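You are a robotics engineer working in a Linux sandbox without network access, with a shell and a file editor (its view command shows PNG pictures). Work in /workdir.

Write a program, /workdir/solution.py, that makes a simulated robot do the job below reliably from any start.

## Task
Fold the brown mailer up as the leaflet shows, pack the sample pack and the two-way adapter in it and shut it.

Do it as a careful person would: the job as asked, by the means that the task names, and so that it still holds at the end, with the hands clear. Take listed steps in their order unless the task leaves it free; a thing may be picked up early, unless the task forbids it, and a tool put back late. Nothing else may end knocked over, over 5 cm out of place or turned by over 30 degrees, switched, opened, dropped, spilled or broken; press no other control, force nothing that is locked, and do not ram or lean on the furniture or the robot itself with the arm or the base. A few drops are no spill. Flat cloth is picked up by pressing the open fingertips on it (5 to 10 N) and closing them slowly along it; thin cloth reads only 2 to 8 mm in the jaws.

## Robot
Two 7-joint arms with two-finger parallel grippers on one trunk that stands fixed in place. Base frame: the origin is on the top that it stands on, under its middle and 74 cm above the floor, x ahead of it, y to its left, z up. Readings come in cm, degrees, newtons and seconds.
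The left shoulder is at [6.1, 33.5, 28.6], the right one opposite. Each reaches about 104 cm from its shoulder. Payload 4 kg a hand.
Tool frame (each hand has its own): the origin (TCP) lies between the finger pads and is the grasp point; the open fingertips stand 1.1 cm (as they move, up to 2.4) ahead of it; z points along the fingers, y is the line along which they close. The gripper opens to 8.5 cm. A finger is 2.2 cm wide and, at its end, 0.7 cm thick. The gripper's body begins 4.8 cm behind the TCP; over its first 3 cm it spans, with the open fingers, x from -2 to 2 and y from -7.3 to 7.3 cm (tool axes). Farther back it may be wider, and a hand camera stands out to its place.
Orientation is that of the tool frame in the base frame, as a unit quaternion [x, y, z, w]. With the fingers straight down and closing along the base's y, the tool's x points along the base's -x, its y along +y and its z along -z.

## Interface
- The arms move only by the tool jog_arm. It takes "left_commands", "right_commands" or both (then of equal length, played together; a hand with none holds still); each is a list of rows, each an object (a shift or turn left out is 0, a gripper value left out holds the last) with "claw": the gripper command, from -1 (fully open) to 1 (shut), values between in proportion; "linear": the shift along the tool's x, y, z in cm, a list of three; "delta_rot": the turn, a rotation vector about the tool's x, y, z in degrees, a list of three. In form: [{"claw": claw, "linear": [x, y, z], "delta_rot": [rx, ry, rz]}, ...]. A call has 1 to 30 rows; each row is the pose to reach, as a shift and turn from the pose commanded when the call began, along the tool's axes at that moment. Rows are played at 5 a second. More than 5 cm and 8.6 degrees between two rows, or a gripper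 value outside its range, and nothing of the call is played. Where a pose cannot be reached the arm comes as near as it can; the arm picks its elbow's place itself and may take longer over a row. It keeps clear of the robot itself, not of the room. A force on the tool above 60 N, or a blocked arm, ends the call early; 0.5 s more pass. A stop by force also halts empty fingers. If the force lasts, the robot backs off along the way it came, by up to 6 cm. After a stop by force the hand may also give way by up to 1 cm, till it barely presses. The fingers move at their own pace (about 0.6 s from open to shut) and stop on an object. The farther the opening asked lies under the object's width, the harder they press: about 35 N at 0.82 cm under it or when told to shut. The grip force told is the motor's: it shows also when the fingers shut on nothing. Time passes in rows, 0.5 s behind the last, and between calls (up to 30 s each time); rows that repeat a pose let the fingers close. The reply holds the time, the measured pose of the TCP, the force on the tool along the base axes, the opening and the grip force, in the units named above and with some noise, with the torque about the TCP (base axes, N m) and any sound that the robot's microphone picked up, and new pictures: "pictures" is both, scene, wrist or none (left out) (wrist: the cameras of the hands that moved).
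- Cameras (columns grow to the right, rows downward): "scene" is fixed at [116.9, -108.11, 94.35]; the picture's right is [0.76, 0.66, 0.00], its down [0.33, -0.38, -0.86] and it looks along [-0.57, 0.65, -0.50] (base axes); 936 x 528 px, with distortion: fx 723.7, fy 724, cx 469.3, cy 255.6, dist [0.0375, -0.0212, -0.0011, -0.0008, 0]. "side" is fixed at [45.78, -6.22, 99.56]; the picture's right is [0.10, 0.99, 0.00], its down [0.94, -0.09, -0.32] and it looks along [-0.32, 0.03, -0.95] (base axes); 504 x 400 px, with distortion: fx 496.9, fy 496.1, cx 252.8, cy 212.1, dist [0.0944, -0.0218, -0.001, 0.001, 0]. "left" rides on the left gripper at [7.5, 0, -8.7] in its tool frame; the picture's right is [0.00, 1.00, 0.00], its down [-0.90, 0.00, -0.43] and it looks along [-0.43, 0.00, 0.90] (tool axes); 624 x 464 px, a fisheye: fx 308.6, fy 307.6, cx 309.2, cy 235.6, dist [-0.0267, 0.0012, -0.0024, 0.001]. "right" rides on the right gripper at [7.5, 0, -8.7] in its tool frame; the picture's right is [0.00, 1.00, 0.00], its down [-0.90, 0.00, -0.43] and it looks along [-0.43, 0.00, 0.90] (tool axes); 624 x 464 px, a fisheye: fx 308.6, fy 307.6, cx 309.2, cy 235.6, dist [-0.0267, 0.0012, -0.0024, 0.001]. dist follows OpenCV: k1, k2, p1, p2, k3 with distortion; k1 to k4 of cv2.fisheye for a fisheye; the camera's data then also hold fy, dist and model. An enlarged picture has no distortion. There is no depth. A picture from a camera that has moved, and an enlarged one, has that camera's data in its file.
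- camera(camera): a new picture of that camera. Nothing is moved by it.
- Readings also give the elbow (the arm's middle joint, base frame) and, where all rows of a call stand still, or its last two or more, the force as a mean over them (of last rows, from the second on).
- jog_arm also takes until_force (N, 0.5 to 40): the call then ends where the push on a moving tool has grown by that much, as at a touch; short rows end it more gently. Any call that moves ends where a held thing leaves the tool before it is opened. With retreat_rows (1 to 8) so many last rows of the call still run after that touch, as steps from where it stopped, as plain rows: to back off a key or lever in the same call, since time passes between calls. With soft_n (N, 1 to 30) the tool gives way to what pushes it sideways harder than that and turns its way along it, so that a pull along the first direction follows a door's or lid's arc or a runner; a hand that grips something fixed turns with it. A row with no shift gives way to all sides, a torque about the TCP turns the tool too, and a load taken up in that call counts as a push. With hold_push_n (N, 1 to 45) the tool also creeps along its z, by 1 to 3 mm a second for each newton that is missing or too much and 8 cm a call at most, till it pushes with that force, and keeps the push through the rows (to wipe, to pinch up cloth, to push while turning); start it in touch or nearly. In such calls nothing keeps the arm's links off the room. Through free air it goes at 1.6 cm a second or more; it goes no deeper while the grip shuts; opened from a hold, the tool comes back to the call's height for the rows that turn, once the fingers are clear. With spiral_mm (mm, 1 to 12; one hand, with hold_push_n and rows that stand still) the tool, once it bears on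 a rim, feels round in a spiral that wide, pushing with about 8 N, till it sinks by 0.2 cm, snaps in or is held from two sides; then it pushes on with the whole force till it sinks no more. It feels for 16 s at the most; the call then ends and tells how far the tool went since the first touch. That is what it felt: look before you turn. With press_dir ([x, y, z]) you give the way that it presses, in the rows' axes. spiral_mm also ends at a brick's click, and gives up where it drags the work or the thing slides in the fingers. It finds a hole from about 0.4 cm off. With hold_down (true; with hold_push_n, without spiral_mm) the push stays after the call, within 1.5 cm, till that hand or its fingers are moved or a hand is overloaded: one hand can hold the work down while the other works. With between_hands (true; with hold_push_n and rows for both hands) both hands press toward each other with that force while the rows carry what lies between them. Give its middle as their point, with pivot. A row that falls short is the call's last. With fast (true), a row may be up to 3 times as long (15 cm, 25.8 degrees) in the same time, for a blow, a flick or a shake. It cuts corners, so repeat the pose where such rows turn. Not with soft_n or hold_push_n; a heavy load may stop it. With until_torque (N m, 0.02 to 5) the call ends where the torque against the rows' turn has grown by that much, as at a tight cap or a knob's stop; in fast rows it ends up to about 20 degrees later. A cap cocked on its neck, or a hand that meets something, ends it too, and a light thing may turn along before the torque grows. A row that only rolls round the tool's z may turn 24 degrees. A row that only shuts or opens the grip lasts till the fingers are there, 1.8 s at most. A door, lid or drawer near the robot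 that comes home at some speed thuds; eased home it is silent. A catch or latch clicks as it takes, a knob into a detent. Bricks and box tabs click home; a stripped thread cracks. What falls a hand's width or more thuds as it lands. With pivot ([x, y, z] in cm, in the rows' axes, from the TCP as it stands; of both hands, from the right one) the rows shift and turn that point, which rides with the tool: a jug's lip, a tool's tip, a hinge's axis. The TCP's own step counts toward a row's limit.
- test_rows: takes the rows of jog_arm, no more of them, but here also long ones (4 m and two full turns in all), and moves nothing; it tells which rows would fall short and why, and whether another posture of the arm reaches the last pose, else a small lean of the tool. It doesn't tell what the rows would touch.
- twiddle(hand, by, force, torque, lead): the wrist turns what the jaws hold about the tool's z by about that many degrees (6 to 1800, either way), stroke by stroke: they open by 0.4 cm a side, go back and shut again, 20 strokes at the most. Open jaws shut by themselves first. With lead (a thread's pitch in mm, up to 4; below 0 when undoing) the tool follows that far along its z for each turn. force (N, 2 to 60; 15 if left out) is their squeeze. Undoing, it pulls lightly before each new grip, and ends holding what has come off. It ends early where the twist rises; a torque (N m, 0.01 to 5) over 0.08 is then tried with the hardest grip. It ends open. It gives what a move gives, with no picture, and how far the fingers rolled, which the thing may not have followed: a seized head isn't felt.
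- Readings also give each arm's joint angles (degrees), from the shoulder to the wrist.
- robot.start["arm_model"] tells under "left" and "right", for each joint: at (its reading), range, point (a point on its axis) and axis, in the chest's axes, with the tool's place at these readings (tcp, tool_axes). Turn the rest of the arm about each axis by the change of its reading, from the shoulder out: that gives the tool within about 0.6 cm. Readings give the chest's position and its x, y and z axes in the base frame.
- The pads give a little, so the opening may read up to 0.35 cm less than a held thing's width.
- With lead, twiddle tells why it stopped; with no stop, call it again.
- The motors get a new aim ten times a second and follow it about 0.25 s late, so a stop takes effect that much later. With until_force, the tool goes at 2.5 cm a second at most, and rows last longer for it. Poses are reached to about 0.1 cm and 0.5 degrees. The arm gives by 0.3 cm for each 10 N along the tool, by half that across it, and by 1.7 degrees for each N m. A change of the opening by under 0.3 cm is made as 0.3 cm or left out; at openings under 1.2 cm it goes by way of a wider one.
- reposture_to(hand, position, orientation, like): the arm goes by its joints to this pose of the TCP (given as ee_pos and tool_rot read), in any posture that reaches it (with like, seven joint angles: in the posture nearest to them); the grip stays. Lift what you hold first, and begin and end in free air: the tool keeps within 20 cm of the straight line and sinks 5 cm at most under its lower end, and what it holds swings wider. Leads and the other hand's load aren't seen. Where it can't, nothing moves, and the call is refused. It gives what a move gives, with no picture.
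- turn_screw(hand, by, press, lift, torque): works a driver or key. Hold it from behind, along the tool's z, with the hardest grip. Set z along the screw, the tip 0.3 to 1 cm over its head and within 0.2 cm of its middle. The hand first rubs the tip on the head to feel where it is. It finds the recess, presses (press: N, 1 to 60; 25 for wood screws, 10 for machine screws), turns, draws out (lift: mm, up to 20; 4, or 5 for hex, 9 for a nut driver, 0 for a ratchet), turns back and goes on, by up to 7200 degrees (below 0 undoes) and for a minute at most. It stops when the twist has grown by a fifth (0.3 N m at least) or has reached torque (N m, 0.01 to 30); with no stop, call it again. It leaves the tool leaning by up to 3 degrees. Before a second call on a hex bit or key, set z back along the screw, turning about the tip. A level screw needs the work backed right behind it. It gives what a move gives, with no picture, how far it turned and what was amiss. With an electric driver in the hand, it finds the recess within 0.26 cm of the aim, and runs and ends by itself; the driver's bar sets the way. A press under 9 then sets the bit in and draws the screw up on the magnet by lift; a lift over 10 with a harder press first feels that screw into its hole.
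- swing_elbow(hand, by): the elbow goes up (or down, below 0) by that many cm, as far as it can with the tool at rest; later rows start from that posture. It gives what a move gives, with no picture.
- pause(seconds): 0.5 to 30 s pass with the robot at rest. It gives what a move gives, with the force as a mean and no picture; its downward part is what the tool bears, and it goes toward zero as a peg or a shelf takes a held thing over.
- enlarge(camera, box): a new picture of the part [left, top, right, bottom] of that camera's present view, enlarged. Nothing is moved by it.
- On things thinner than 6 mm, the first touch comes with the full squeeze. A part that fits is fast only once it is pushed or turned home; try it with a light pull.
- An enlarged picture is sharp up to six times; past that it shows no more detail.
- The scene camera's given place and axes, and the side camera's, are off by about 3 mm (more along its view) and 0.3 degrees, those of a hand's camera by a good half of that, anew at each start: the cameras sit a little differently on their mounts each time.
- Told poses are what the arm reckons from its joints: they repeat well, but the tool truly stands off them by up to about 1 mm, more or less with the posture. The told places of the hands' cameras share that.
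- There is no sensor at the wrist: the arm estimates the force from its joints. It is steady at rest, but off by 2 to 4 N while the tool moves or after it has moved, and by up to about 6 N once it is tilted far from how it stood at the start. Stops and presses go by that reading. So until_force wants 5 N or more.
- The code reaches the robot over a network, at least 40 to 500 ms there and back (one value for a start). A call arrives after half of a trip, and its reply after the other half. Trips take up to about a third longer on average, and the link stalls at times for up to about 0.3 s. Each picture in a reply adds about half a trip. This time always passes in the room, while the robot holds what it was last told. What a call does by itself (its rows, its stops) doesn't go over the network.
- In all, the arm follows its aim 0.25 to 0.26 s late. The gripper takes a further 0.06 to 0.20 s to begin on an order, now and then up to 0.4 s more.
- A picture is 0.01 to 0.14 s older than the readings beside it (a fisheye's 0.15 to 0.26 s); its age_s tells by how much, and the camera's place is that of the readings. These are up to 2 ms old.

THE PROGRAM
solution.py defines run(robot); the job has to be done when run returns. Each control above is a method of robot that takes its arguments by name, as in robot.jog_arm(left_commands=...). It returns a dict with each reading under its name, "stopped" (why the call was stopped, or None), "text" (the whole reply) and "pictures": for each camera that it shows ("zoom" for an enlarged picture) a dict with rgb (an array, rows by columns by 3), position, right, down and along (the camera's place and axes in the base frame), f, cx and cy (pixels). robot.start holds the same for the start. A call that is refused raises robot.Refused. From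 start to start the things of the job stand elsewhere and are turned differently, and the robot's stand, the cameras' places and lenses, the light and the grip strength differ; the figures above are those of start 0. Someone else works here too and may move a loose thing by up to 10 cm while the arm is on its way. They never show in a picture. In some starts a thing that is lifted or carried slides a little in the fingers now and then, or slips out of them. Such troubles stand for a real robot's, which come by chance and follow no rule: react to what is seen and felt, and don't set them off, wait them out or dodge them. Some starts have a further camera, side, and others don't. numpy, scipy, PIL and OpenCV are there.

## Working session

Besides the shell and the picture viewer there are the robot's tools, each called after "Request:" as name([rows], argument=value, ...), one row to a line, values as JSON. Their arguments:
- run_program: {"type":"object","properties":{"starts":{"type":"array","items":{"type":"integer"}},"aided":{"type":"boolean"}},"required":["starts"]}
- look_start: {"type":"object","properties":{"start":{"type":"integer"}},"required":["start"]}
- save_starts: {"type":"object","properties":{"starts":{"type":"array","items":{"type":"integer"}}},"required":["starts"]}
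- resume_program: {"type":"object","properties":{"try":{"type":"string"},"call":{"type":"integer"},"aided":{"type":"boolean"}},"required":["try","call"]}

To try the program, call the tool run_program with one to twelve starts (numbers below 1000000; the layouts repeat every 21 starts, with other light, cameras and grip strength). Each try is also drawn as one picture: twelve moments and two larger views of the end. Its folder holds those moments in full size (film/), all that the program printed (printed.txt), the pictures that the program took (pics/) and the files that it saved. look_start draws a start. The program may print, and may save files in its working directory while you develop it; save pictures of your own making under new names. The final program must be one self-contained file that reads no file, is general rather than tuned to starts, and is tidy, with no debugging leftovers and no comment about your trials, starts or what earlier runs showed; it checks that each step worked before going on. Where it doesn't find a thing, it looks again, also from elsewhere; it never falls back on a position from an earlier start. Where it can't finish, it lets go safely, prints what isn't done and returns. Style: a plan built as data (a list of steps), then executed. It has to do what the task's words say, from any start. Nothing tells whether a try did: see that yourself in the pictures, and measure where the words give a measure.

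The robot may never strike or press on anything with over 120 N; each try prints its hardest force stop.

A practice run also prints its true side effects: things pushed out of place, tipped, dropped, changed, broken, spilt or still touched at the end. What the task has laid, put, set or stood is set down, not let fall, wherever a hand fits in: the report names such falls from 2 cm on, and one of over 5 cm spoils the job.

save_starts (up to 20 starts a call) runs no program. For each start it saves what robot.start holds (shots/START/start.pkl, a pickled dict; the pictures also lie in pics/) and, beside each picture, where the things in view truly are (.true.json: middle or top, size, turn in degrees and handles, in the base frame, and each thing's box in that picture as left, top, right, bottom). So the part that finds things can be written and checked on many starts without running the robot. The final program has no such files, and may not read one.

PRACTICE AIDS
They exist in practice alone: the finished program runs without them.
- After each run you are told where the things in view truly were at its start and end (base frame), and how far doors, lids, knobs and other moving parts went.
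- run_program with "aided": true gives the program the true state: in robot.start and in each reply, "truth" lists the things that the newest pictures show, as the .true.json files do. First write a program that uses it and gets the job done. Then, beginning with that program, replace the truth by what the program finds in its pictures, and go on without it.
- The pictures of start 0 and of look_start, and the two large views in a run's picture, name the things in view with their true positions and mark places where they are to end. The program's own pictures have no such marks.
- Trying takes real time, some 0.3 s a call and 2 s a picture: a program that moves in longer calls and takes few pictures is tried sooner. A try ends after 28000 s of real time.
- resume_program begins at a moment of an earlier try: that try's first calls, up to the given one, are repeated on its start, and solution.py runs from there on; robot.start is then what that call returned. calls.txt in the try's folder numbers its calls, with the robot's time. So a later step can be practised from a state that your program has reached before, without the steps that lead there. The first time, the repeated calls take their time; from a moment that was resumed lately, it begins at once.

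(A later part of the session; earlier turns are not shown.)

```bash
cd /workdir && cat src/e_fold.py
```

```text
# ---------------------------------------------------------------- folding the walls and ears

class Flap:
    """Fingertip poses against a flap that lies `length` long in the direction `outward` from its hinge."""

    def __init__(self, box, hand, hinge, outward, length):
        self.box, self.hand, self.length = box, hand, length
        self.hinge, self.outward = np.array(hinge), np.array(outward)
        self.half_tip = np.abs(outward) @ [.75, 1.1]

    def beside(self, distance, z):
        return within_reach(self.box, self.hand, *(self.hinge + self.outward * (distance + self.half_tip)), z)

    def on_edge(self, angle):
        radius = self.length - .8
        return self.beside(radius * cos(angle), radius * sin(angle) - .05)

    def on_face(self, angle):
        if angle < 90:
            return self.beside((self.length - .25 * cos(angle)) * cos(angle) + .15 * sin(angle),
                               max(self.length * sin(angle) - 1.15, .1))
        radius = self.length - 1.3
        return self.beside(radius * cos(angle) + .15 * sin(angle), .15 + radius * sin(angle) - .15 * cos(angle))


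def lift_flap(job, flap):
    """Lifts a flat flap by pressing the side of a fingertip against its edge."""
    arms, hand, length = job.arms, flap.hand, flap.length
    arms.travel({hand: [flap.beside(length + .8, 10), flap.beside(length + .8, 1)]})
    arms.move({hand: [flap.beside(length + .8, -.25), flap.beside(length + .6, -.25), raised(flap.on_edge(0), -.2)]},
              step=.5, dwell=2)
    arms.move({hand: [flap.on_edge(a) for a in (2, 4, 6, 9, 12, 15, 18, 21, 24, 28, 32, 36, 40, 45, 50)]})
    arms.travel({hand: [flap.on_edge(38), flap.on_edge(26), flap.beside(length + .8, length * sin(24)),
                        flap.beside(length + .8, .6)]})


def crease_flap(job, flap, peak):
    """Pushes a lifted flap far over, so that it springs back to about upright."""
    arms, hand = job.arms, flap.hand
    angles = (18, 26, 34, 42, 50, 60, 70, 80, 90, 100, 110, 120, 128, 135, 142, peak)
    arms.move({hand: [flap.on_face(a) for a in angles]})
    arms.wait(4)
    arms.travel({hand: [flap.on_face(a) for a in (135, 120, 105, 90, 75)] + [raised(flap.on_face(65), 5)]})
    clear(job, hand)


def front_flap(box, hand, x):
    return Flap(box, hand, (x, -5.9), (0, -1), WALL)


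def front_grip(job):
    """The hand and the place along the front wall where a fingertip can get at its edge, if any."""
    options = []
    for hand in HANDS:
        for x in (3.5, 4.5, 5.5, 6.5):
            table_left = job.edge - at(job.box, hand, x, -12.2, 0)[0]
            if not -1.5 < table_left < 1.4:
                strain = cramp(hand, at(job.box, hand, x, -1, 2)) + cramp(-hand, at(job.box, -hand, 5, 2, 0)) * 1.5
                options.append((strain + 5 * x + 10 * (table_left < 2), hand, x))
    return min(options)[1:] if options else None


def push_blank_back(job):
    """Slides the flat blank away from the table's edge by the edges of its side flaps."""
    def both(y, z):
        return {h: within_reach(job.box, h, 18, y, z) for h in HANDS}
    job.arms.travel(both(-8.5, 8))
    job.arms.travel(both(-8.5, 1))
    job.arms.move(both(-8.5, -.1), step=.5)
    job.arms.move(both(-3.2, -.1), step=.6)
    job.arms.move(both(-4.5, 1))
    clear(job, *HANDS)


def raise_front(job):
    job.look()
    if not job.folds.get("front") and not front_grip(job):
        push_blank_back(job)
        job.look()
    hand, x = front_grip(job) or (LEFT, 3.5)
    hold_floor(job, -hand, 8.5 - x, 2, 10)
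    peak = 157
    if job.folds.get("front", 0) < 15:
        lift_flap(job, front_flap(job.box, hand, x))
    for _ in range(2):
        flap = front_flap(job.box, hand, x)
        if peak > 157 or job.arms.aim[hand][2] > 5:
            job.arms.travel({hand: [flap.beside(WALL + 1, 10), flap.beside(WALL + 1, .6)]})
        crease_flap(job, flap, peak)
        angle = job.angle("front", (88, 100, 75, 60, 45, 30, 15, 0))
        if not 15 < angle < 85:
            break
        peak += 4
    require(angle > 80, "the front wall does not stand")
    clear(job, -hand)


BLANK_BLOCKS = ((22.8, -6.1, 6.1), (14.4, -7, 12), (13.6, 12, 21.5), (10.5, 12, 22.6), (7.8, 12, 29.35))
FINGER_BLOCKS = ((27, 0, 3), (17.5, 7, 10.5))


def room_around(points, places, blocks=BLANK_BLOCKS):
    """For each place (x, y, yaw) of the blank with its front wall up, how far the points stay from it.

    Each block is half a width in the mailer's x, and a range of its y.
    """
    offsets = points[None, :, :2] - places[:, None, :2]
    c, s = cos(places[:, 2:]), sin(places[:, 2:])
    x, y = abs(offsets[..., 0] * c + offsets[..., 1] * s), offsets[..., 1] * c - offsets[..., 0] * s
    return np.min([np.hypot(np.maximum(x - half, 0), np.maximum(np.maximum(near - y, y - far), 0))
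                   for half, near, far in blocks], axis=(0, 2))


def work_route(job):
    """Where to fold the rest and the way there, as places (x, y, yaw), and the items in the way.

    The lid has to come out from under the robot's mast, the floor has to stay on the table.
    """
    start = np.array([job.box["x"], job.box["y"], job.box["yaw"]])
    farthest = min(job.edge - 2, 35)
    goals = np.array([(x, y, yaw) for x in farthest - np.arange(4) for y in np.arange(-18, 19)
                      for yaw in np.arange(66, 115, 3)], float)
    bases = np.array([(0, 0), shoulder(LEFT)[:2], shoulder(RIGHT)[:2]])
    cost = 50 * np.maximum(5.4 - room_around(bases, goals), 0)
    cost += 5 * np.maximum(goals[:, 0] + 5 * abs(cos(goals[:, 2])) + 1.5 - job.edge, 0)
    cost += .1 * abs(goals[:, 1]) + .005 * (goals[:, 2] - 90) ** 2 + .3 * (farthest - goals[:, 0])
    for name in job.found:
        cost += 4 * np.maximum(1.2 - room_around(job.items[name].points("rim")[::5], goals, FINGER_BLOCKS), 0)
    for hand in HANDS:
        ear = goals[:, :2] + hand * 14 * heading(goals[:, 2]).T + 9 * heading(goals[:, 2] + 90).T
        cost += .1 * np.maximum(26 - np.linalg.norm(ear - shoulder(hand)[:2], axis=1), 0) ** 2
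    goals, cost = goals[np.argsort(cost)[:400]], np.sort(cost)[:400]
    rearmost = min(job.box.points("rim")[:, 0].min(), 0)
    best = None
    for ahead in ((.5, .5, .5), (.2, .9, .5), (.25, .5, .9), (.3, .9, .9), (.7, .3, .3), (.7, .8, .2), (.7, .2, .8)):
        vias = start + (goals - start) * ahead
        track = np.concatenate([np.linspace(start + 0 * vias, vias, 6)[1:], np.linspace(vias, goals, 6)[1:]])
        behind = (track[..., 0] - 29.35 * sin(track[..., 2]) - 6.5 * abs(cos(track[..., 2]))).min(0)
        rooms = {name: room_around(job.items[name].points("rim")[::5], track.reshape(-1, 3)).reshape(10, -1)
                 for name in job.found}
        total = cost + 3 * np.maximum(rearmost - behind, 0) + .02 * np.ptp(ahead)
        for room in rooms.values():
            total = total + 4 * np.maximum(1.5 - room.min(0), 0)
        i = total.argmin()
        if best is None or total[i] < best[0]:
            best = total[i], [vias[i], goals[i]], [name for name, room in rooms.items() if room[:, i].min() < .1]
    return best[1:]


def carry_blank(job):
    """Slides the blank by its front wall to where both hands can work on it."""
    job.look()
    route, _ = work_route(job)
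    places = [job.box] + [job.box.at(*place) for place in route]
    lean = 90 - job.box["front"]

    def grip(box, hand, facing, height=3., opening=0.):
        return at(box, hand, 5, -5.9 - height * sin(lean), .15 + height * cos(lean), facing, 0, -lean, opening)

    def strain(option):
        poses = [grip(box, *option) for box in places]
        return max(cramp(option[0], p) for p in poses) + 3 * max(max(abs(winding(option[0], p)) for p in poses) - 150, 0)

    hand, facing = min([(h, f) for h in HANDS for f in (90, -90)], key=lambda o: strain(o) + 8 * (o[1] < 0))
    job.arms.travel({-hand: shifted(hover(job, -hand), [0, -hand * 8, 4])})
    job.arms.travel({hand: grip(job.box, hand, facing, 11, 4)})
    require(np.linalg.norm(job.look().centre - places[0].centre) < 1, "the mailer has moved")
    job.arms.travel({hand: grip(job.box, hand, facing, 3, 4)})
    pinch(job, hand, grip(job.box, hand, facing), .3, "front wall")
    job.arms.move({hand: [grip(box, hand, facing) for box in places[1:]]}, step=1.5, holding=True)
    check_pinch(job, hand, .3)
    let_go(job, hand)
    job.box = places[-1]
    clear(job, *HANDS)
    box = job.look()
    require(np.linalg.norm(box.centre - places[-1].centre) < .8 and abs(box["yaw"] - places[-1]["yaw"]) < 2.5,
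            "the mailer is not at its work place")
    job.lead = LEFT if box["y"] < -4 else RIGHT


def fold_front_ear(job, hand):
    hold_floor(job, -hand)
    arms, box = job.arms, job.box

    def on_ear(angle, z=2.1):
        facing = np.clip(angle, 0, 90)
        off = .15 + .75 * abs(sin(angle - facing)) + 1.1 * abs(cos(angle - facing))
        return within_reach(box, hand, 9 + 3.7 * cos(angle) + off * sin(angle),
                            -6.2 + 3.7 * sin(angle) - off * cos(angle), z, facing)

    arms.travel({hand: [within_reach(box, hand, 12.2, -11.5, z) for z in (12, 2.1)]})
    arms.move({hand: [on_ear(a) for a in (-26, -13, 0, 13, 26, 39, 52, 65, 78, 91, 104, 117, 130, 138, 146)]})
    arms.wait(4)
    arms.travel({hand: [on_ear(a) for a in (125, 105, 85, 70)] + [on_ear(70, 10)]})
    clear(job, hand)
    require(job.angle(("front ear", hand), (86, 60, 40, 20, 0, -20)) > 50, "the front ear is not folded in")


def fold_back_ear(job, hand):
    hold_floor(job, -hand)
    flap = Flap(job.box, hand, (9, 8.6), (1, 0), 5.4)
    lift_flap(job, flap)
    crease_flap(job, flap, 149)
    require(job.angle(("back ear", hand), (86, 60, 40, 20, 0)) > 65, "the back ear does not stand")


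def true_front(job, hand):
    """Sets the front wall just short of upright, where the side walls roll in past its ears."""
    hold_floor(job, -hand)
    for extra in (0, 2, 6, None):
        angle = job.angle("front", (86,))
        if 85.5 < angle < 90.5 or extra is None:
            break
        flap = front_flap(job.box, hand, 5)
        if angle < 88:
            start, end = flap.beside(3.5, 4.5), flap.on_face(88 + extra)
        else:
            start, end = flap.beside(-4.5, 4.5), flap.beside(-2.35 + WALL * cos(88 - extra), 4.5)
        job.arms.travel({hand: [raised(start, 7), start]})
        job.arms.move({hand: end}, step=.6, dwell=2)
        job.arms.travel({hand: start})
        clear(job, hand)
    require(83.5 < angle < 92.5, "the front wall does not stay upright")


def on_back_ear(box, hand, angle, slant, opening=0., away=0.):
    """The pinch on a back ear when the back wall is raised by `angle`."""
    p = at(box, hand, 9.05, 5.9 + 3.6 * cos(angle) - 3.1 * sin(angle), .15 + 3.6 * sin(angle) + 3.1 * cos(angle),
           0, 0, 90 - angle - slant, opening)
    return withdrawn(p, away - 1.6)


def swing_back_wall(job, hand, start, end, slant, meanwhile):
    """Pinches a back ear and raises the back wall by it; `meanwhile` runs once it is held."""
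    arms, box, angles = job.arms, job.box, np.linspace(start, end, int(abs(end - start) / 6) + 2)
    while max(cramp(hand, on_back_ear(box, hand, a, slant)) for a in angles) > 0 and slant + end < 155:
        slant += 2
    above = on_back_ear(box, hand, start, slant, 3.5, 8)
    arms.travel({hand: [raised(above, 2), above]})
    arms.move({hand: on_back_ear(box, hand, start, slant, 3.5)})
    pinch(job, hand, on_back_ear(box, hand, start, slant), .3, "back ear")
    meanwhile()
    arms.move({hand: [on_back_ear(box, hand, a, slant) for a in angles[1:]]})
    check_pinch(job, hand, .3)
    job.folds["back"] = end


def raise_back(job, hand):
    """Raises the back wall hand over hand. The other hand is left holding it upright."""
    def change_hands():
        if job.holds[hand]:
            let_go(job, hand, 3, 8)
        press_floor(job, hand, 3, 0, 8, 25)

    hold_floor(job, -hand)
    angle = job.angle("back", (job.folds.get("back", 0), 0, 10, 20, 30, 40, 50, 60, 70)) if "back" in job.folds else 0
    if angle < 40:
        job.folds["back"] = angle
        swing_back_wall(job, hand, angle, 52, 75, lambda: None)
        angle = 51
    job.arms.rise(-hand, 3)
    job.holds[-hand] = None
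    job.arms.rise(-hand, 10)
    swing_back_wall(job, -hand, angle, 91, 38, change_hands)
    clear(job, hand)
    job.folds["lid"] = 0
    require(abs(job.angle("back", (89, 70, 50, 30)) - 89) < 6, "the back wall is not upright")


def slide_held(job, hand, x, y):
    """Slides the mailer that this hand holds to (x, y), square to the robot."""
    box, arms = job.box, job.arms
    if np.linalg.norm(box.centre - [x, y]) > 1.5 or abs(box["yaw"] - 90) > 4:
        goal = shifted(swung(arms.aim[hand], np.r_[box.centre, 0], [0, 0, 90 - box["yaw"]]), [x - box["x"], y - box["y"], 0])
        thickness = arms.width(hand)
        arms.travel({-hand: hover(job, -hand) + [0, y - box["y"], 0, 0, 0, 0, 0]} if (y - box["y"]) * hand < 0 else {-hand: arms.aim[-hand]})
        arms.move({hand: [raised(arms.aim[hand], .2), raised(goal, .2), goal]}, step=1.5, holding=True)
        check_pinch(job, hand, thickness)
        job.box = box.at(x, y, 90)
        clear(job, -hand)
        job.look()


def centre_box(job, hand):
    require(job.holds[hand], "the mailer is not held")
    if abs(job.box["y"]) > 4.5:
        slide_held(job, hand, min(job.edge - 2.5, 35), 0)


# ---------------------------------------------------------------- rolling the side walls

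def astride(box, hand, x, z, opening=0., lean=0., y=1.5):
    """A pose at a side wall, by the inner fingertip's inner corner (x, z), leaning outward by `lean`."""
    half = opening / 2 + .75
    p = within_reach(box, hand, x + half * cos(lean), y, z - half * sin(lean), lean_y=-12, opening=opening)
    p[4:6] += hand * lean * heading(box["yaw"])
    return p


def on_wall(box, hand, x, z, opening=0.):
    return within_reach(box, hand, x, 0, z, lean_y=-12, opening=opening)


def raise_side(job, hand):
    """The holding hand tips the mailer, so that a fingertip gets under the side flap and pushes it up."""
    arms, box = job.arms, job.box

    def under(angle, radius, lean):
        return astride(box, hand, 9.33 + radius * cos(angle), .15 + radius * sin(angle), lean=lean)

    flat, pivot = arms.aim[-hand], at(box, -hand, 9.33, 0, 0)[:3]
    tipped = [swung(flat, pivot, hand * angle * np.r_[front_of(box), 0]) for angle in (2, 4, 6.5)]
    arms.travel({hand: [astride(box, hand, 25, 12, lean=45), astride(box, hand, 24, 1.3, lean=45)]})
    arms.move({-hand: tipped}, dwell=1)
    arms.move({hand: astride(box, hand, 20.9, 1.3, lean=45)}, step=1)
    arms.move({-hand: tipped[1::-1] + [flat], hand: [under(a, 11.6, 45) for a in (8, 11, 14)]})
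    arms.press(-hand, 12)
    arms.move({hand: [under(*k) for k in ((24, 11.6, 45), (35, 11.5, 45), (45, 11.2, 45), (55, 10.7, 42),
                                          (65, 10.2, 36), (75, 9.8, 30), (83, 9.5, 25), (89, 9.3, 20))]}, step=1.2)


def roll_over(job, hand):
    """Bends the flap over the upright outer wall and squeezes its inner wall home."""
    arms, box, radius = job.arms, job.box, 4.2

    def over(angle, distance, lean, opening=0.):
        return astride(box, hand, 9.33 + distance * cos(angle), 6.45 + distance * sin(angle), opening, lean)

    def drawing(angle, outer, lean):
        x, z = 8.67 - radius * cos(angle) - .15 * sin(angle), 6.33 - radius * sin(angle) + .15 * cos(angle)
        return astride(box, hand, x - .75 * cos(lean), z + .75 * sin(lean), outer - x - 3.7 * sin(lean), lean)

    def squeezing(x, z, opening, lean):
        half = opening / 2 + .75
        return astride(box, hand, x - half * cos(lean), z + half * sin(lean), opening, lean)

    arms.move({hand: [over(*k) for k in ((100, 3, 15), (115, 2.8, 12), (130, 3, 9), (145, 3.8, 6), (158, 4.8, 3),
                                         (168, radius + 1.45, 0))]}, step=.6)
    arms.move({hand: over(168, radius + 1.45, 0, radius + 1.8)}, step=.5, dwell=1)
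    job.holds[hand] = "side wall"
    for part in (((2, 10.5, 0), (13, 10.4, 0)), ((24, 10.2, 0), (36, 9.9, -4)), ((46, 9.7, -8), (56, 9.6, -10)),
                 ((63, 9.55, -10),)):
        arms.move({hand: [drawing(*k) for k in part]}, step=.5)
    for k in ((8.75, 2.85, 1.9, -8), (8.85, 2.85, 1.3, -6), (8.95, 2.85, .7, -3), (9, 2.85, 0, 0), (8.95, 2.85, 0, 3),
              (9, 2.85, 0, 0)):
        arms.move({hand: squeezing(*k)}, step=.5, dwell=1)
    check_pinch(job, hand, 1)
    for k in ((9, 2.7, 1.3, 0), (9, 2.7, 2.6, 0)):
        arms.move({hand: squeezing(*k)}, step=.5, dwell=1)
    job.holds[hand] = None


def roll_side(job, hand):
    """Folds a side wall up and over the ears and presses its tabs into the floor's slots."""
    require(job.holds[-hand], "the mailer is not held")
    arms, box = job.arms, job.look()
    raise_side(job, hand)
    roll_over(job, hand)
    arms.travel({hand: [on_wall(box, hand, 9, 8, 2.6), on_wall(box, hand, 8.6, 8)]})
    arms.move({hand: on_wall(box, hand, 8.6, 7)}, dwell=2)
    arms.press(hand, 22)
    require(arms.aim[hand][2] < 7.5, "the side wall is not down")
    arms.rise(hand, 1.5)
    clear(job, hand)
    job.folds.update({("outer", hand): 90, ("ridge", hand): 88, ("inner", hand): 92, "front": 89, "back": 89})
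    require(job.angle(("outer", hand), (90, 70, 50, 30)) > 82, "the side wall has sprung open")


def take_wall(job, hand):
    """This hand takes the mailer by its finished side wall and the other lets go."""
    arms, box = job.arms, job.look()
    arms.travel({hand: [on_wall(box, hand, 8.9, 12, 3), on_wall(box, hand, 8.9, 8.5, 3)]})
    arms.move({hand: on_wall(box, hand, 8.9, 2.8, 3)})
    pinch(job, hand, on_wall(box, hand, 9, 2.8), 1, "side wall")
    if job.holds[-hand]:
        let_go(job, -hand)
        clear(job, -hand)


def set_box_back(job, hand):
    """Slides the box wholly onto the table."""
    if not job.holds[hand]:
        take_wall(job, hand)
    job.arms.rise(hand, .3)
    job.look()
    x = min(job.edge - 6.5, 30)
    slide_held(job, hand, x, 0)
    let_go(job, hand)
    clear(job, hand)
    require(abs(job.look()["x"] - x) < 2, "the box is not where it was slid")
```

```bash
cd /workdir && cat src/f_pack.py src/g_shut.py src/h_plan.py
```

```text
# ---------------------------------------------------------------- packing

Grasp = namedtuple("Grasp", "hand facing lean")
CARRY_HEIGHT = 9


def width_of(item):
    return np.ptp(item.parts["body"].corners[:, 1])


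def on_item(item, grasp, height=0.):
    """The open hand across an item, leaning along its length."""
    facing = grasp.facing + wrap(2 * (item["yaw"] - grasp.facing)) / 2
    p = by_corner(pose(*item.centre, item["z"] + .35, facing, grasp.lean * heading(facing), width_of(item) + 2.4))
    return raised(p, height)


def in_box(job, item):
    """The item's outline in the mailer's frame."""
    return moved(np.linalg.inv(job.box.frames()[None]), item.points("rim"))


def is_packed(job, item):
    x, y, _ = in_box(job, item).T
    return abs(x).max() < 8 and -5.45 < y.min() and y.max() < 6.1


def is_clear(job, hand, path):
    """Whether the hand keeps off the mailer along the path."""
    card = job.box.points("face")[::2]
    for a, b in zip(path, path[1:]):
        for p in np.linspace(a, b, 2 + int(np.linalg.norm((b - a)[:3]) / 3 + abs(b - a)[3] / 20)):
            p = eased(hand, p)
            balls = np.r_[hand_balls(frame_of(p), p[6]), chain(moved(frame_of(p), [(-3, 0, 2), (3, 0, 2)]), 2)]
            if (np.linalg.norm(card[:, None] - balls[:, :3], axis=-1) < balls[:, 3] - .4).any():
                return False
    return True


def route(job, hand, start, goal):
    """A way round or over the mailer, as low as may be."""
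    def level(p, z):
        return raised(p, max(z - p[2], 0))

    side = np.sign(start[1] + goal[1] - 2 * job.box["y"])
    for z in (CARRY_HEIGHT, 27):
        for detour in ([], [(20, -1)], [(24, 5)]):
            middles = [np.r_[at(job.box, side, x, y, z)[:3], (start[3:] + goal[3:]) / 2] for x, y in detour]
            path = [level(start, z), *middles, level(goal, z), goal]
            if is_clear(job, hand, [start] + path):
                return path
    return None


def idle(job, hand, item):
    """Where a hand waits while the other fetches the item."""
    return hover(job, hand) if (item["y"] - job.box["y"]) * hand < 0 else pose(36, 50 * hand, 26, 70 * hand)


def choose_grasp(job, item, leans, destination):
    """The best grasp that the arm can reach and take on to `destination(grasp)`."""
    options = []
    for hand in HANDS:
        for flip in (0, 180):
            for rank, lean in enumerate(leans):
                grasp = Grasp(hand, item["yaw"] + flip, lean)
                twist = winding(hand, on_item(item, grasp))
                grasp = grasp._replace(facing=grasp.facing + wrap(twist) - twist)
                p = on_item(item, grasp)
                if max(cramp(hand, raised(p, z)) for z in (0, CARRY_HEIGHT)) < 0 and abs(wrap(twist)) < 162:
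                    far = hand * (item["y"] - job.box["y"]) < -8
                    options.append((rank + 6 * far + abs(grasp.facing) / 200 + max(-wrist(p)[0], 0), grasp))
    for _, grasp in sorted(options):
        hand, above = grasp.hand, on_item(item, grasp, CARRY_HEIGHT)
        there, on = route(job, hand, job.arms.aim[hand], above), route(job, hand, above, destination(grasp))
        if there and on:
            job.arms.travel({-hand: idle(job, -hand, item)})
            if job.arms.reaches(hand, job.arms.uncramped({hand: there + [on_item(item, grasp), above] + on}, 6)[hand]):
                return grasp
            job.arms.travel({-hand: hover(job, -hand)})
    return None


def over_box(job, hand):
    return at(job.box, hand, 0, -1.5, 14, 0, 0, -3, 8)


def find_item(job, name):
    """Looks for an item where it last lay, then all over the table, then from other places."""
    def search_views():
        views = job.eyes.views()
        return name in job.found and job.sight(name, views, job.items[name].centre) or job.sight(name, views)

    item = search_views()
    for x, y, facing in ((32, 32, 0), (26, 26, -60), (24, 46, 60), (34, 12, 20)):
        if item:
            break
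        job.arms.travel({h: [raised(job.arms.aim[h], max(28 - job.arms.aim[h][2], 0)),
                             pose(x, y * h, 28, facing * h, opening=8)] for h in HANDS})
        item = search_views()
    require(item, f"the {name} is not in sight")
    return item


def follow(job, hand, goal, **options):
    path = route(job, hand, job.arms.aim[hand], goal)
    require(path, "there is no way round the mailer")
    job.arms.travel({hand: path}, **options)


def pick(job, name, grasp):
    """Picks an item up. Returns its frame in the tool's."""
    arms, hand, item = job.arms, grasp.hand, job.items[name]
    follow(job, hand, on_item(item, grasp, CARRY_HEIGHT))
    for height in (4, 0):
        seen = job.sight(name, job.eyes.views((HAND_NAME[hand], "scene")), item.centre)
        require(seen and np.linalg.norm(seen.centre - item.centre) < 1.5, f"the {name} has moved")
        item = seen
        if height:
            arms.travel({hand: on_item(item, grasp, height)})
    require(arms.move({hand: on_item(item, grasp)}, step=.5, until_force=10), f"a finger has landed on the {name}")
    job.holds[hand] = name
    arms.move({hand: opened(arms.aim[hand], width_of(item) - .9)}, step=.5, dwell=2)
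    check_pinch(job, hand, width_of(item) - .2)
    in_hand = np.linalg.inv(tool_frame(arms.reading, hand)) @ item.frames()[None]
    arms.move({hand: raised(arms.aim[hand], 2)}, step=1, holding=True)
    return in_hand


def held(job, name, hand, in_hand):
    """Looks how the item sits in the hand now. Returns its outline in the tool's frame."""
    check_pinch(job, hand, width_of(job.items[name]) - .2)
    views = [view.past(job.box) for view in job.eyes.views()]
    tool = tool_frame(job.arms.reading, hand)
    frame = tool @ in_hand
    yaw, pitch, _ = Rotation.from_matrix(frame[:3, :3]).as_euler("ZYX", degrees=True)
    guess = job.items[name].varied({**dict(zip("xyz", frame[:3, 3])), "yaw": yaw, "pitch": pitch})
    doubts = {"x": .7, "y": .7, "z": .5, "yaw": 2, "pitch": 10}
    seen = [fit(guess.at(*(guess.centre + slide * heading(yaw)), yaw), views, doubts, reaches=(1, .7, .4, .3))
            for slide in (0, -1.5, 1.5)]
    item = max([guess] + seen, key=lambda one: support(one, views))
    return moved(np.linalg.inv(tool), item.points("rim"))


def setting(p, outline, z):
    """Shifts the hand so that the outline that it holds is centred on the pose's place and rests at z."""
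    points = moved(frame_of(p), outline)
    return shifted(p, np.r_[p[:2] - points[:, :2].mean(0), z + .05 - points[:, 2].min()])


def set_down(job, hand, p, width):
    arms = job.arms
    arms.move({hand: [raised(p, max(arms.aim[hand][2] - p[2], 2)), raised(p, 2)]}, step=1, holding=True, until_force=10)
    arms.move({hand: p}, step=.4, holding=True, until_force=10)
    require(arms.measured(hand)[2] - p[2] < .9, "something is in the way")
    arms.move({hand: opened(arms.aim[hand], width + .7)}, dwell=2)
    job.holds[hand] = None
    arms.travel({hand: [withdrawn(arms.aim[hand], 3), withdrawn(arms.aim[hand], CARRY_HEIGHT)]}, step=2)


def put_down(job, hand):
    """Lowers what the hand may still hold until it rests on something, and lets go."""
    arms, width = job.arms, width_of(job.items[job.holds[hand]])
    if abs(arms.width(hand) - width) < .6:
        arms.move({hand: raised(arms.aim[hand], .6 - arms.aim[hand][2])}, step=.5, until_force=8)
    let_go(job, hand, width + 1)


def relocate(job, name, spots):
    """Moves an item to the first of the spots that it can be taken to, lengthwise to the robot."""
    item = job.items[name]
    for spot in spots:
        def destination(grasp, spot=spot):
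            return pose(*spot, CARRY_HEIGHT, 0, (max(grasp.lean, -20), 0), width_of(item) - .9)

        grasp = choose_grasp(job, item, (0, 12, -12, 24, -20, 36, 48), destination)
        if grasp:
            in_hand = pick(job, name, grasp)
            follow(job, grasp.hand, destination(grasp), step=3, holding=True)
            outline = held(job, name, grasp.hand, in_hand)
            set_down(job, grasp.hand, setting(destination(grasp), outline, 0), width_of(item))
            job.items[name] = item.at(*spot, 0)
            follow(job, grasp.hand, hover(job, grasp.hand))
            clear(job, *HANDS)
            return
    raise Failed(f"the {name} is out of reach")


def free_spots(job, name, distance):
    """Places on the table beside the mailer, away from the other item, the nearest first."""
    others = [job.items[other].centre for other in job.found - {name}]
    spots = [np.array([min(job.edge - 9, 32), job.box["y"] + side * y]) for side in HANDS for y in (distance, distance + 6)]
    spots = [s for s in spots if all(np.linalg.norm(s - other) > 12 for other in others) and abs(s[1]) < 42]
    return sorted(spots, key=lambda s: np.linalg.norm(s - job.items[name].centre))


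def pack(job, name):
    """Lays an item in its half of the box, tipping the hand so that the knuckles clear the side wall."""
    job.look()
    item = find_item(job, name)
    if is_packed(job, item):
        return
    inside = [job.items[other] for other in job.found - {name} if is_packed(job, job.items[other])]
    side = -np.sign(in_box(job, inside[0])[:, 0].mean()) if inside else np.sign(in_box(job, item)[:, 0].mean())
    x = 5.5 - width_of(item) / 2

    def destination(grasp, tilt=0.):
        return at(job.box, side, x, .3, CARRY_HEIGHT + 1, 0, -tilt, -max(grasp.lean, 12), width_of(item) - .9)

    leans = (12, 20, 6, 28, 0)
    grasp = choose_grasp(job, item, leans, destination)
    if not grasp:
        relocate(job, name, free_spots(job, name, 22))
        grasp = choose_grasp(job, find_item(job, name), leans, destination)
    require(grasp, f"the {name} is out of reach")
    hand = grasp.hand
    in_hand = pick(job, name, grasp)
    follow(job, hand, destination(grasp), step=3, holding=True)
    job.look()
    outline = held(job, name, hand, in_hand)
    set_down(job, hand, setting(destination(grasp, 9), outline, FLOOR_TOP), width_of(item))
    job.arms.travel({hand: over_box(job, hand)})
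    item = job.sight(name, job.eyes.views([HAND_NAME[hand]]), job.box.centre)
    clear(job, *HANDS)
    require(item and is_packed(job, item), f"the {name} is not in the box")


# ---------------------------------------------------------------- shutting the lid
# The lid's `gape` is 0 when it is shut and 90 when it stands upright.

def gape_of(job, *choices):
    back = job.folds["back"]
    job.angle("lid", [180 - back - gape for gape in choices])
    return 180 - job.box["back"] - job.box["lid"]


def on_wing(box, hand, angle, gape, opening=0., away=0.):
    p = at(box, hand, 8.25 + 2.8 * cos(angle), 6.2 - 2.8 * sin(angle), 13.85,
           90 - angle, 10 * cos(angle), -10 * sin(angle), opening)
    return withdrawn(swung(p, at(box, LEFT, 0, 6.2, 6.45)[:3], (90 - gape) * np.r_[heading(box["yaw"]), 0]), away)


def on_lid(box, hand, gape, above=0.):
    return by_corner(at(box, hand, 3, 6.75 - 5.5 * cos(gape) + .15 * sin(gape),
                        6.45 + 5.5 * sin(gape) + .15 * cos(gape) + above, 90))


def heel(box, hand, ahead, height):
    """A hand leaning forward, by its fingertips' rear edge, from the box's middle and the walls' top."""
    return at(box, hand, 0, -ahead - 1.1 * cos(12), 6.45 + height - 1.1 * sin(12), 0, 0, -12)


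def on_tuck(box, hand, gape, slope, along=3.3, above=0.):
    """On the tuck flap, which rises by `slope` from the lid's edge."""
    off = .15 + above
    return heel(box, hand, -5.85 + 11.43 * cos(gape) + along * cos(slope) - off * sin(slope),
                11.43 * sin(gape) + along * sin(slope) + off * cos(slope))


def fold_wings(job, hand):
    """Both hands turn the wings in and lower the lid; this hand then presses the lid down to crease it."""
    arms = job.arms
    gape, box = gape_of(job, 91, 80, 70, 100), job.box

    def drop_wing(h):
        arms.move({h: on_wing(box, h, 90, 38)}, step=.5)
        arms.move({h: opened(arms.aim[h], 2.6)}, step=.5, dwell=2)
        job.holds[h] = None
        aside = np.r_[6 * h * heading(box["yaw"]), 3]
        arms.travel({h: [withdrawn(arms.aim[h], 5), shifted(withdrawn(arms.aim[h], 7), aside)]}, step=2)

    arms.travel({h: [shifted(on_wing(box, h, 0, gape, 3.5, 7), np.r_[9 * h * heading(box["yaw"]), 0]),
                     on_wing(box, h, 0, gape, 3.5, 6)] for h in HANDS})
    arms.move({h: on_wing(box, h, 0, gape, 3.5) for h in HANDS})
    job.holds = dict.fromkeys(HANDS, "wing")
    arms.move({h: on_wing(box, h, 0, gape) for h in HANDS}, step=.5, dwell=2)
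    for h in HANDS:
        check_pinch(job, h, .3)
    arms.move({h: [on_wing(box, h, a, gape + (93 - gape) * a / 98) for a in [*range(8, 89, 8), 98]] for h in HANDS})
    arms.move({h: [raised(on_wing(box, h, 98, g), -.1) for g in (88, 83, 78, 72, 66, 60, 54, 48, 43, 38)]
               for h in HANDS})
    for h in HANDS:
        check_pinch(job, h, .3)
    job.folds.update({"lid": 52, "back": 90, ("wing", LEFT): 90, ("wing", RIGHT): 90})
    drop_wing(hand)
    arms.travel({hand: [at(box, hand, 18, -5, 24, 45), on_lid(box, hand, 38, 10), on_lid(box, hand, 38, 1)]})
    box = job.look()
    arms.move({hand: on_lid(box, hand, 38)}, step=.5)
    drop_wing(-hand)
    arms.move({hand: [on_lid(box, hand, g) for g in (30, 22, 14, 7, 0, -1)]}, dwell=10)
    require(arms.measured(hand)[2] - arms.aim[hand][2] < .5, "the lid does not go down")
    arms.move({hand: [on_lid(box, hand, g) for g in (7, 14, 22, 30, 37, 43)] + [on_lid(box, hand, 43, 8)]})
    clear(job, *HANDS)
    require(gape_of(job, 27, 15, 40, 55, 70, 85) < 48, "the lid has sprung open")


def hold_box(job, hand):
    """Presses on the top of a side wall."""
    if job.holds[hand] != "press":
        p = at(job.look(), hand, 9.95, 2.5, 6.8, 90, 10)
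        job.arms.travel({hand: [raised(p, 10), p]})
        job.holds[hand] = "press"
        job.arms.press(hand, 30)
        require(job.arms.aim[hand][2] > 6, "the side wall was missed")
    return job.look()


def crease_tuck(job, hand):
    """Breaks the tuck flap's crease over the front wall, then pushes the flap under the lid."""
    arms, box = job.arms, hold_box(job, -hand)
    arms.travel({hand: [raised(on_tuck(box, hand, 40, 40, 4.9, 2), 2) + [0, 12 * hand, 0, 0, 0, 0, 0],
                        on_tuck(box, hand, 40, 40, 4.9, 2)]})
    arms.move({hand: [on_tuck(box, hand, g, g, 4.9, g / 20) for g in (30, 20, 10, 3)]})
    for angles in ((0, 8, 16, 24), (32, 40, 48), (55, 61)):
        arms.move({hand: [heel(box, hand, 6.05 + (4.4 - a / 150) * cos(a), .2 - (4.4 - a / 150) * sin(a))
                          for a in angles]}, step=.6, dwell=1)
    arms.move({hand: [heel(box, hand, 10, -2.5), heel(box, hand, 13, -.3)]}, step=1, dwell=2)
    arms.move({hand: [heel(box, hand, *k) for k in ((10, -.3), (8.5, 0), (7, .6), (5.5, .8), (3.6, .8))]}, step=.6)
    arms.wait(3)
    arms.move({hand: heel(box, hand, 13, .8)}, step=1)
    arms.travel({hand: heel(box, hand, 14, 14)})
    job.folds.update({"lid": 50, "tuck": 60})
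    gape_of(job, 40, 30, 20, 50)
    require(job.angle("tuck", (60, 75, 45, 30, 15, 0)) > 42, "the tuck flap is not creased")


def shut_lid(job, hand):
    """Steers the tuck flap in behind the front wall and presses the lid home."""
    arms, box = job.arms, hold_box(job, -hand)
    arms.travel({hand: [heel(box, hand, 13, 14), on_tuck(box, hand, 50, -8, above=2)]})
    arms.move({hand: [on_tuck(box, hand, g, g - 58) for g in (50, 44, 38, 33)]}, step=1)
    arms.move({hand: [on_tuck(box, hand, *k) for k in ((33, -35), (33, -45), (33, -55), (33, -65), (34, -75), (34, -86))]},
              step=.6)
    arms.move({hand: [on_tuck(box, hand, *k) for k in ((29, -87), (24, -86), (20, -85))]}, step=.6)
    off = on_tuck(box, hand, 20, -84, above=1.2)
    arms.move({hand: [off, raised(off, 7)]}, step=2)
    arms.travel({hand: [at(box, hand, 0, -3.5, z, 0, 0, -5) for z in (14, 11)]})
    arms.move({hand: at(box, hand, 0, -3.5, 6.6, 0, 0, -5)}, step=.6, dwell=5)
    arms.rise(hand, 6)
    clear(job, *HANDS)
    job.folds["tuck"] = 90
    require(gape_of(job, 0, 10, 20, 30, 40) < 5, "the lid does not stay shut")
    require(job.angle("tuck", (90, 70, 50, 30, 10)) > 80, "the tuck flap is outside")


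# ---------------------------------------------------------------- the plan

Step = namedtuple("Step", "what action arguments tries")
LEAD, OTHER = "lead hand", "other hand"

PLAN = [
    Step("find the mailer", survey, (), 3),
    Step("fold the front wall up", raise_front, (), 4),
    Step("slide the mailer out to the work place", carry_blank, (), 4),
    Step("fold the first front ear in", fold_front_ear, (OTHER,), 3),
    Step("fold the first back ear in", fold_back_ear, (OTHER,), 4),
    Step("fold the second front ear in", fold_front_ear, (LEAD,), 3),
    Step("fold the second back ear in", fold_back_ear, (LEAD,), 4),
    Step("set the front wall upright", true_front, (LEAD,), 2),
    Step("fold the back wall up", raise_back, (LEAD,), 3),
    Step("bring the mailer before the robot", centre_box, (OTHER,), 1),
    Step("roll the first side wall in", roll_side, (LEAD,), 1),
    Step("change hands", take_wall, (LEAD,), 2),
    Step("roll the second side wall in", roll_side, (OTHER,), 1),
    Step("set the box back from the table's edge", set_box_back, (LEAD,), 3),
    Step("pack the sample pack", pack, ("sample pack",), 6),
    Step("pack the adapter", pack, ("adapter",), 6),
    Step("fold the lid's wings in", fold_wings, (OTHER,), 1),
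    Step("crease the tuck flap", crease_tuck, (OTHER,), 2),
    Step("shut the lid", shut_lid, (OTHER,), 2),
]


def back_off(job):
    """Lets go of whatever the hands hold and takes them clear of the work."""
    for hand in HANDS:
        try:
            if job.holds[hand] in job.items:
                put_down(job, hand)
            elif job.holds[hand] not in (None, "press"):
                let_go(job, hand, min(job.arms.width(hand) + 2.5, 8.5))
            clear(job, hand)
        except (Failed, job.arms.robot.Refused) as trouble:
            print(f"The {HAND_NAME[hand]} hand could not back off: {trouble}.")


def carry_out(job, step):
    for _ in range(step.tries):
        hands = {LEAD: job.lead, OTHER: -job.lead}
        try:
            step.action(job, *[hands.get(argument, argument) for argument in step.arguments])
            return True
        except (Failed, job.arms.robot.Refused) as trouble:
            print(f"Trouble with '{step.what}': {trouble}.")
            back_off(job)
    return False


def run(robot):
    job = Job(robot)
    for number, step in enumerate(PLAN):
        if not carry_out(job, step):
            print("Not done: " + "; ".join(left.what for left in PLAN[number:]) + ".")
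            return
    print("The mailer is folded, packed and shut.")
```

```bash
cd /workdir && cat src/z_dbg.py build.py sm.py ed.py mont.py; ls runs | tail -8; ls runs/* -d | tail -3
```

```text
# ======== DEV WRAPPER
import pickle, sys, builtins, time
_L=open('log.txt','w');_T={};_S={'n':0,'look':0,'shown':{},'low':99,'job':None}
def log(*a): _L.write(' '.join(map(str,a))+'\n');_L.flush()
def print(*a): builtins.print(*a);log('!!',*a)
_K={'front':'front wall','back':'back wall','lid':'lid','tuck':'tuck flap','outer':'outer wall','ridge':'wall top','inner':'inner wall','wing':'lid wing','front ear':'front ear','back ear':'back ear'}
def _tn(k): return _K[k] if isinstance(k,str) else ('right ' if k[1]>0 else 'left ')+_K[k[0]]
def _sn(k): return {'front':'fw','back':'bw','lid':'lid','tuck':'tk'}[k] if isinstance(k,str) else {'outer':'O','ridge':'T','inner':'I','wing':'W','front ear':'fe','back ear':'be'}[k[0]]+('L' if k[1]>0 else 'R')
def _who():
    f=sys._getframe(2);n=[]
    while f and f.f_code.co_name!='carry_out':
        if f.f_code.co_name not in('move','travel','call','<listcomp>','views','_look','<lambda>','act'): n.append(f.f_code.co_name)
        f=f.f_back
    return '<'.join(n[:2])
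def _changes():
    out=[]
    for k in _S['job'].box.parts:
        t=_T.get(_tn(k)) if k!='floor' else None
        if t and abs(t['now']-_S['shown'].get(k,0))>1.5: _S['shown'][k]=t['now'];out.append(f"{_sn(k)}={t['now']:.0f}")
    for n in ('brown mailer','sample pack','two-way adapter'):
        if n in _T:
            t=_T[n];v=np.r_[t['centre'],t['yaw']/8,t['tilt']/8]
            if np.abs(v-_S['shown'].get(n,0)).max()>.15: _S['shown'][n]=v;out.append(f"{n[0]}@{t['centre']} {t['yaw']:.0f}/{t['tilt']}".replace(', ',','))
    return ' '.join(out)
class _Spy:
    def __init__(s,r): s._r=r;s.start=r.start;s.Refused=r.Refused;s.note(r.start)
    def note(s,r):
        for t in r.get('truth') or []: _T[t['name'].replace('brown mailer ','')]=t
    def __getattr__(s,name):
        def call(**kw):
            _S['n']+=1;r=getattr(s._r,name)(**kw);s.note(r);_S['t']=r.get('clock',_S.get('t',0))
            if name=='test_rows': log('. test',r['text'][:150].replace('\n',' '))
            if name=='jog_arm':
                ex=[l[:230] for l in r['text'].split('\n') if not l.startswith(('clock','left_','right_','chest','stops so far')) and 'joints allow' not in l]
                f=lambda v:','.join('%.0f'%x for x in v)
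                F=[f"{n[0].upper()}F({f(r[n+'_contact_force'])})w{r[n+'_width']:.1f}" for n in('left','right') if n+'_commands' in kw and np.linalg.norm(r[n+'_contact_force'])>5.5 and 'hold_push_n' not in kw]
                low=[f"{n}elbow({f(r[n+'_elbow'])})" for n in('left','right') if n+'_commands' in kw and r[n+'_elbow'][2]<33]
                ch=_changes()
                if ex or F or ch or low: log('*' if [e for e in ex if 'left the tool' not in e and 'click' not in e] or low else '.',f"#{_S['n']} t{r['clock']:.0f}",_who(),*F,*low,ch,*[e if 'left the tool' not in e else 'LEFT' for e in ex])
            return r
        return call
def _err(job):
    t=_T.get('brown mailer');b=job.box
    if not t: return 'at %.1f,%.1f,%.1f '%(b['x'],b['y'],b['yaw'])+' '.join(f"{_sn(k)}={b[k]:.0f}" for k in job.folds)
    e=b.centre-t['centre'][:2]
    return 'err %.2f,%.2f,%.1f '%(*e,wrap(b['yaw']-t['yaw']))+' '.join(f"{_sn(k)}{b[k]-_T[_tn(k)]['now']:+.0f}" for k in job.folds if _tn(k) in _T and abs(b[k]-_T[_tn(k)]['now'])>2.5)
def _dump(job,tag):
    _S['look']+=1
    pickle.dump(dict(tag=tag,views=[(v.name,{**v.picture,'rgb':cv2.imencode('.png',v.picture['rgb'])[1]},v.balls) for v in job.views],mounts=job.eyes.mounts,box=job.box.state,folds=dict(job.folds),truth=dict(_T),items={k:v.state for k,v in job.items.items()}),open('look%03d.pkl'%_S['look'],'wb'))
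_look0=Job.look
def _look(job):
    try: return _look0(job)
    finally: _dump(job,_who());log('L',f"{_S['look']} #{_S['n']}",_who(),'s%.2f'%support(job.box,job.views),_err(job))
Job.look=_look
_angle0=Job.angle
def _angle(job,key,ch):
    a=_angle0(job,key,ch);log('A',_sn(key),'%.1f'%a,'true',_T.get(_tn(key),{}).get('now'));return a
Job.angle=_angle
_sight0=Job.sight
def _sight(job,name,views,near=None):
    it=_sight0(job,name,views,near);t=_T.get({'adapter':'two-way adapter'}.get(name,name));keep=job.views;job.views=views;_dump(job,'sight '+name);job.views=keep
    log('I',_S['look'],name,it and '%.1f,%.1f,%.0f s%.2f'%(it['x'],it['y'],it['yaw'],support(it,views)),'true',t and (t['centre'],t['yaw']));return it
Job.sight=_sight
def _state(job): return dict(box=job.box.state,folds=dict(job.folds),holds=dict(job.holds),edge=job.edge,lead=job.lead,mounts=job.eyes.mounts,cameras=job.eyes.cameras,found=set(job.found),items={k:v.state for k,v in job.items.items()},aim={h:job.arms.aim[h].tolist() for h in HANDS},n=_S['n'])
_co0=carry_out
def carry_out(job,step):
    log('==',PLAN.index(step),step.what,f"#{_S['n']} t{_S.get('t',0):.0f}");pickle.dump(_state(job),open('state%02d.pkl'%PLAN.index(step),'wb'))
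    ok=_co0(job,step)
    if step is PLAN[0]: log('E %.1f'%(job.edge or 0),_err(job))
    return ok
def run(robot):
    job=_S['job']=Job(_Spy(robot))
    if NOSIDE: job.eyes.cameras=job.eyes.cameras[:3]
    if RESUME:
        s=RESUME;job.box.state=s['box'];job.folds=s['folds'];job.holds=s['holds'];job.edge=s['edge'];job.lead=s['lead'];job.eyes.mounts={k:np.array(v) for k,v in s['mounts'].items()};job.eyes.cameras=s['cameras'];job.found=s['found'];_S['n']=s['n']
        for k,v in s['items'].items(): job.items[k].state=v
        job.arms.aim={h:np.array(v) for h,v in s['aim'].items()}
    for step in PLAN[FIRST:LAST]:
        if not carry_out(job,step._replace() if 0 else step): log('FAILED',step.what);break
    else: log('DONE',f"t{_S.get('t',0):.0f}")
    log('END',_changes())
"""build.py final | build.py [last] | build.py RUN FIRST [LAST]"""
import os,sys,glob,pickle,numpy as np
a=sys.argv[1:];src=''.join(open(f).read() for f in sorted(glob.glob('src/[a-y]_*.py')))
if a!=['final']:
    res,first,last=None,0,None
    if len(a)==1: last=int(a[0])
    if len(a)>=2:
        n=a[0].split('.');run=glob.glob('runs/%03d_start%s'%(int(n[0]),n[1] if n[1:] else '*'))[0];first=int(a[1]);last=int(a[2]) if len(a)>2 else None
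        res=pickle.load(open(run+'/state%02d.pkl'%first,'rb'));print('resume',run[5:],'call',res['n'])
        def pl(v): return {k:pl(x) for k,x in v.items()} if isinstance(v,dict) else v.tolist() if isinstance(v,(np.ndarray,np.generic)) else v
        res=pl(res)
    src=src.replace('def run(robot)','def run_final(robot)')+open('src/z_dbg.py').read()+f'\nRESUME={res!r}\nNOSIDE={not os.environ.get("SIDE")}\nFIRST,LAST={first},{last}\n'
open('solution.py','w').write(src);compile(src,'solution.py','exec')
import sys,glob,re
"""sm.py RUN.. : short summary; sm.py RUN s FROM [TO]: log of steps"""
a=sys.argv[1:]
def lines(n): n=n.split('.');f=glob.glob('runs/%03d_start%s'%(int(n[0]),n[1] if n[1:] else '*'))[0];return f,open(f+'/log.txt').read().split('\n')
clean=lambda l:re.sub(r' (fe|be|T|I|W|O)[LR][-+]\d+','',l).replace('<_angle','').replace('angle ','')
if len(a)>1 and a[1]=='s':
    st=-1
    for l in lines(a[0])[1]:
        if l.startswith('== '): st=int(l.split()[1])
        if int(a[2])<=st<=int(a[-1]) and l: print(clean(l)[:200])
else:
  if not a: a=[sorted(glob.glob('runs/*'))[-1][5:8]]
  a=[d[5:8]+'.'+d[14:] for n in a for d in sorted(glob.glob('runs/%03d_*'%int(n)))]
  for n in a:
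    f,L=lines(n);out=[];st=0;worst=(0,'');smin=(1,'');A=[];roll=[]
    for l in L:
        w=l.split()
        if l.startswith('== '): st=w[1]
        elif l.startswith(('!!','*','FAILED','DONE')): out.append(f'  [{st}] '+l[:210])
        elif l.startswith('E '): A.append('E'+w[1])
        elif l.startswith('A '): A.append(f"{w[1]}{float(w[2]):.0f}"+(f"({w[4]})" if w[4]!='None' and abs(float(w[2])-float(w[4]))>2.5 else ''))
        elif l.startswith('L '):
            smin=min(smin,(float(w[4][1:]),w[1]))
            if w[5]=='err': e=[float(x) for x in w[6].split(',')];worst=max(worst,(round((e[0]**2+e[1]**2)**.5,2),w[1]))
        elif l.startswith('I ') and 'None true' in l: A.append('lost:'+w[2]+w[1])
        if 'click' in l: A.append('CLICK'*l.count('click'))
    print(f[5:],'worst err',worst,'min support',smin);print('  '+' '.join(A).replace('CLICK','!'));print('\n'.join(out[:14]+out[14:][-2:]))
import glob
def sub(f,a,b):
    f=glob.glob('/workdir/src/%s_*.py'%f)[0];s=open(f).read();assert s.count(a)>=1,(f,a);open(f,'w').write(s.replace(a,b))
def fn(f,name,new):
    import re
    f=glob.glob('/workdir/src/%s_*.py'%f)[0];s=open(f).read()
    m=re.search(r'^( *)def %s\(.*?(?=^\n+\1(?:def |class |@|[A-Z_]+[ ,])|^\n+(?:def |class |# ---|[A-Z])|^\n*\Z)'%name,s,re.S|re.M);assert m,name
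    open(f,'w').write(s[:m.start()]+new.strip('\n')+'\n'+s[m.end():])
import sys,glob
from PIL import Image,ImageDraw
def mont(fs,cols,w,out='pics/a.png'):
    ims=[Image.open(f).convert('RGB') for f in fs]
    h=max(int(i.height*w/i.width) for i in ims)
    M=Image.new('RGB',(w*cols,h*((len(ims)+cols-1)//cols)))
    for j,(f,im) in enumerate(zip(fs,ims)):
        im=im.resize((w,int(im.height*w/im.width)),Image.LANCZOS);ImageDraw.Draw(im).text((4,4),f.split('/')[-1],fill=(255,255,0))
        M.paste(im,((j%cols)*w,(j//cols)*h))
    M.save(out)
if __name__=='__main__':
    run=sorted(glob.glob('runs/%03d*'%int(sys.argv[1])))[0]
    fs=sorted(glob.glob(run+'/'+sys.argv[2]))
    sel=eval('fs['+sys.argv[3]+']') if ':' in sys.argv[3] else [fs[int(i)] for i in sys.argv[3].split(',')]
    mont(sel,int(sys.argv[4]),int(sys.argv[5]))
036_start13
037_start13
038_start10
038_start14
039_start10
040_start13
040_start14
040_start6
runs/040_start13
runs/040_start14
runs/040_start6
```

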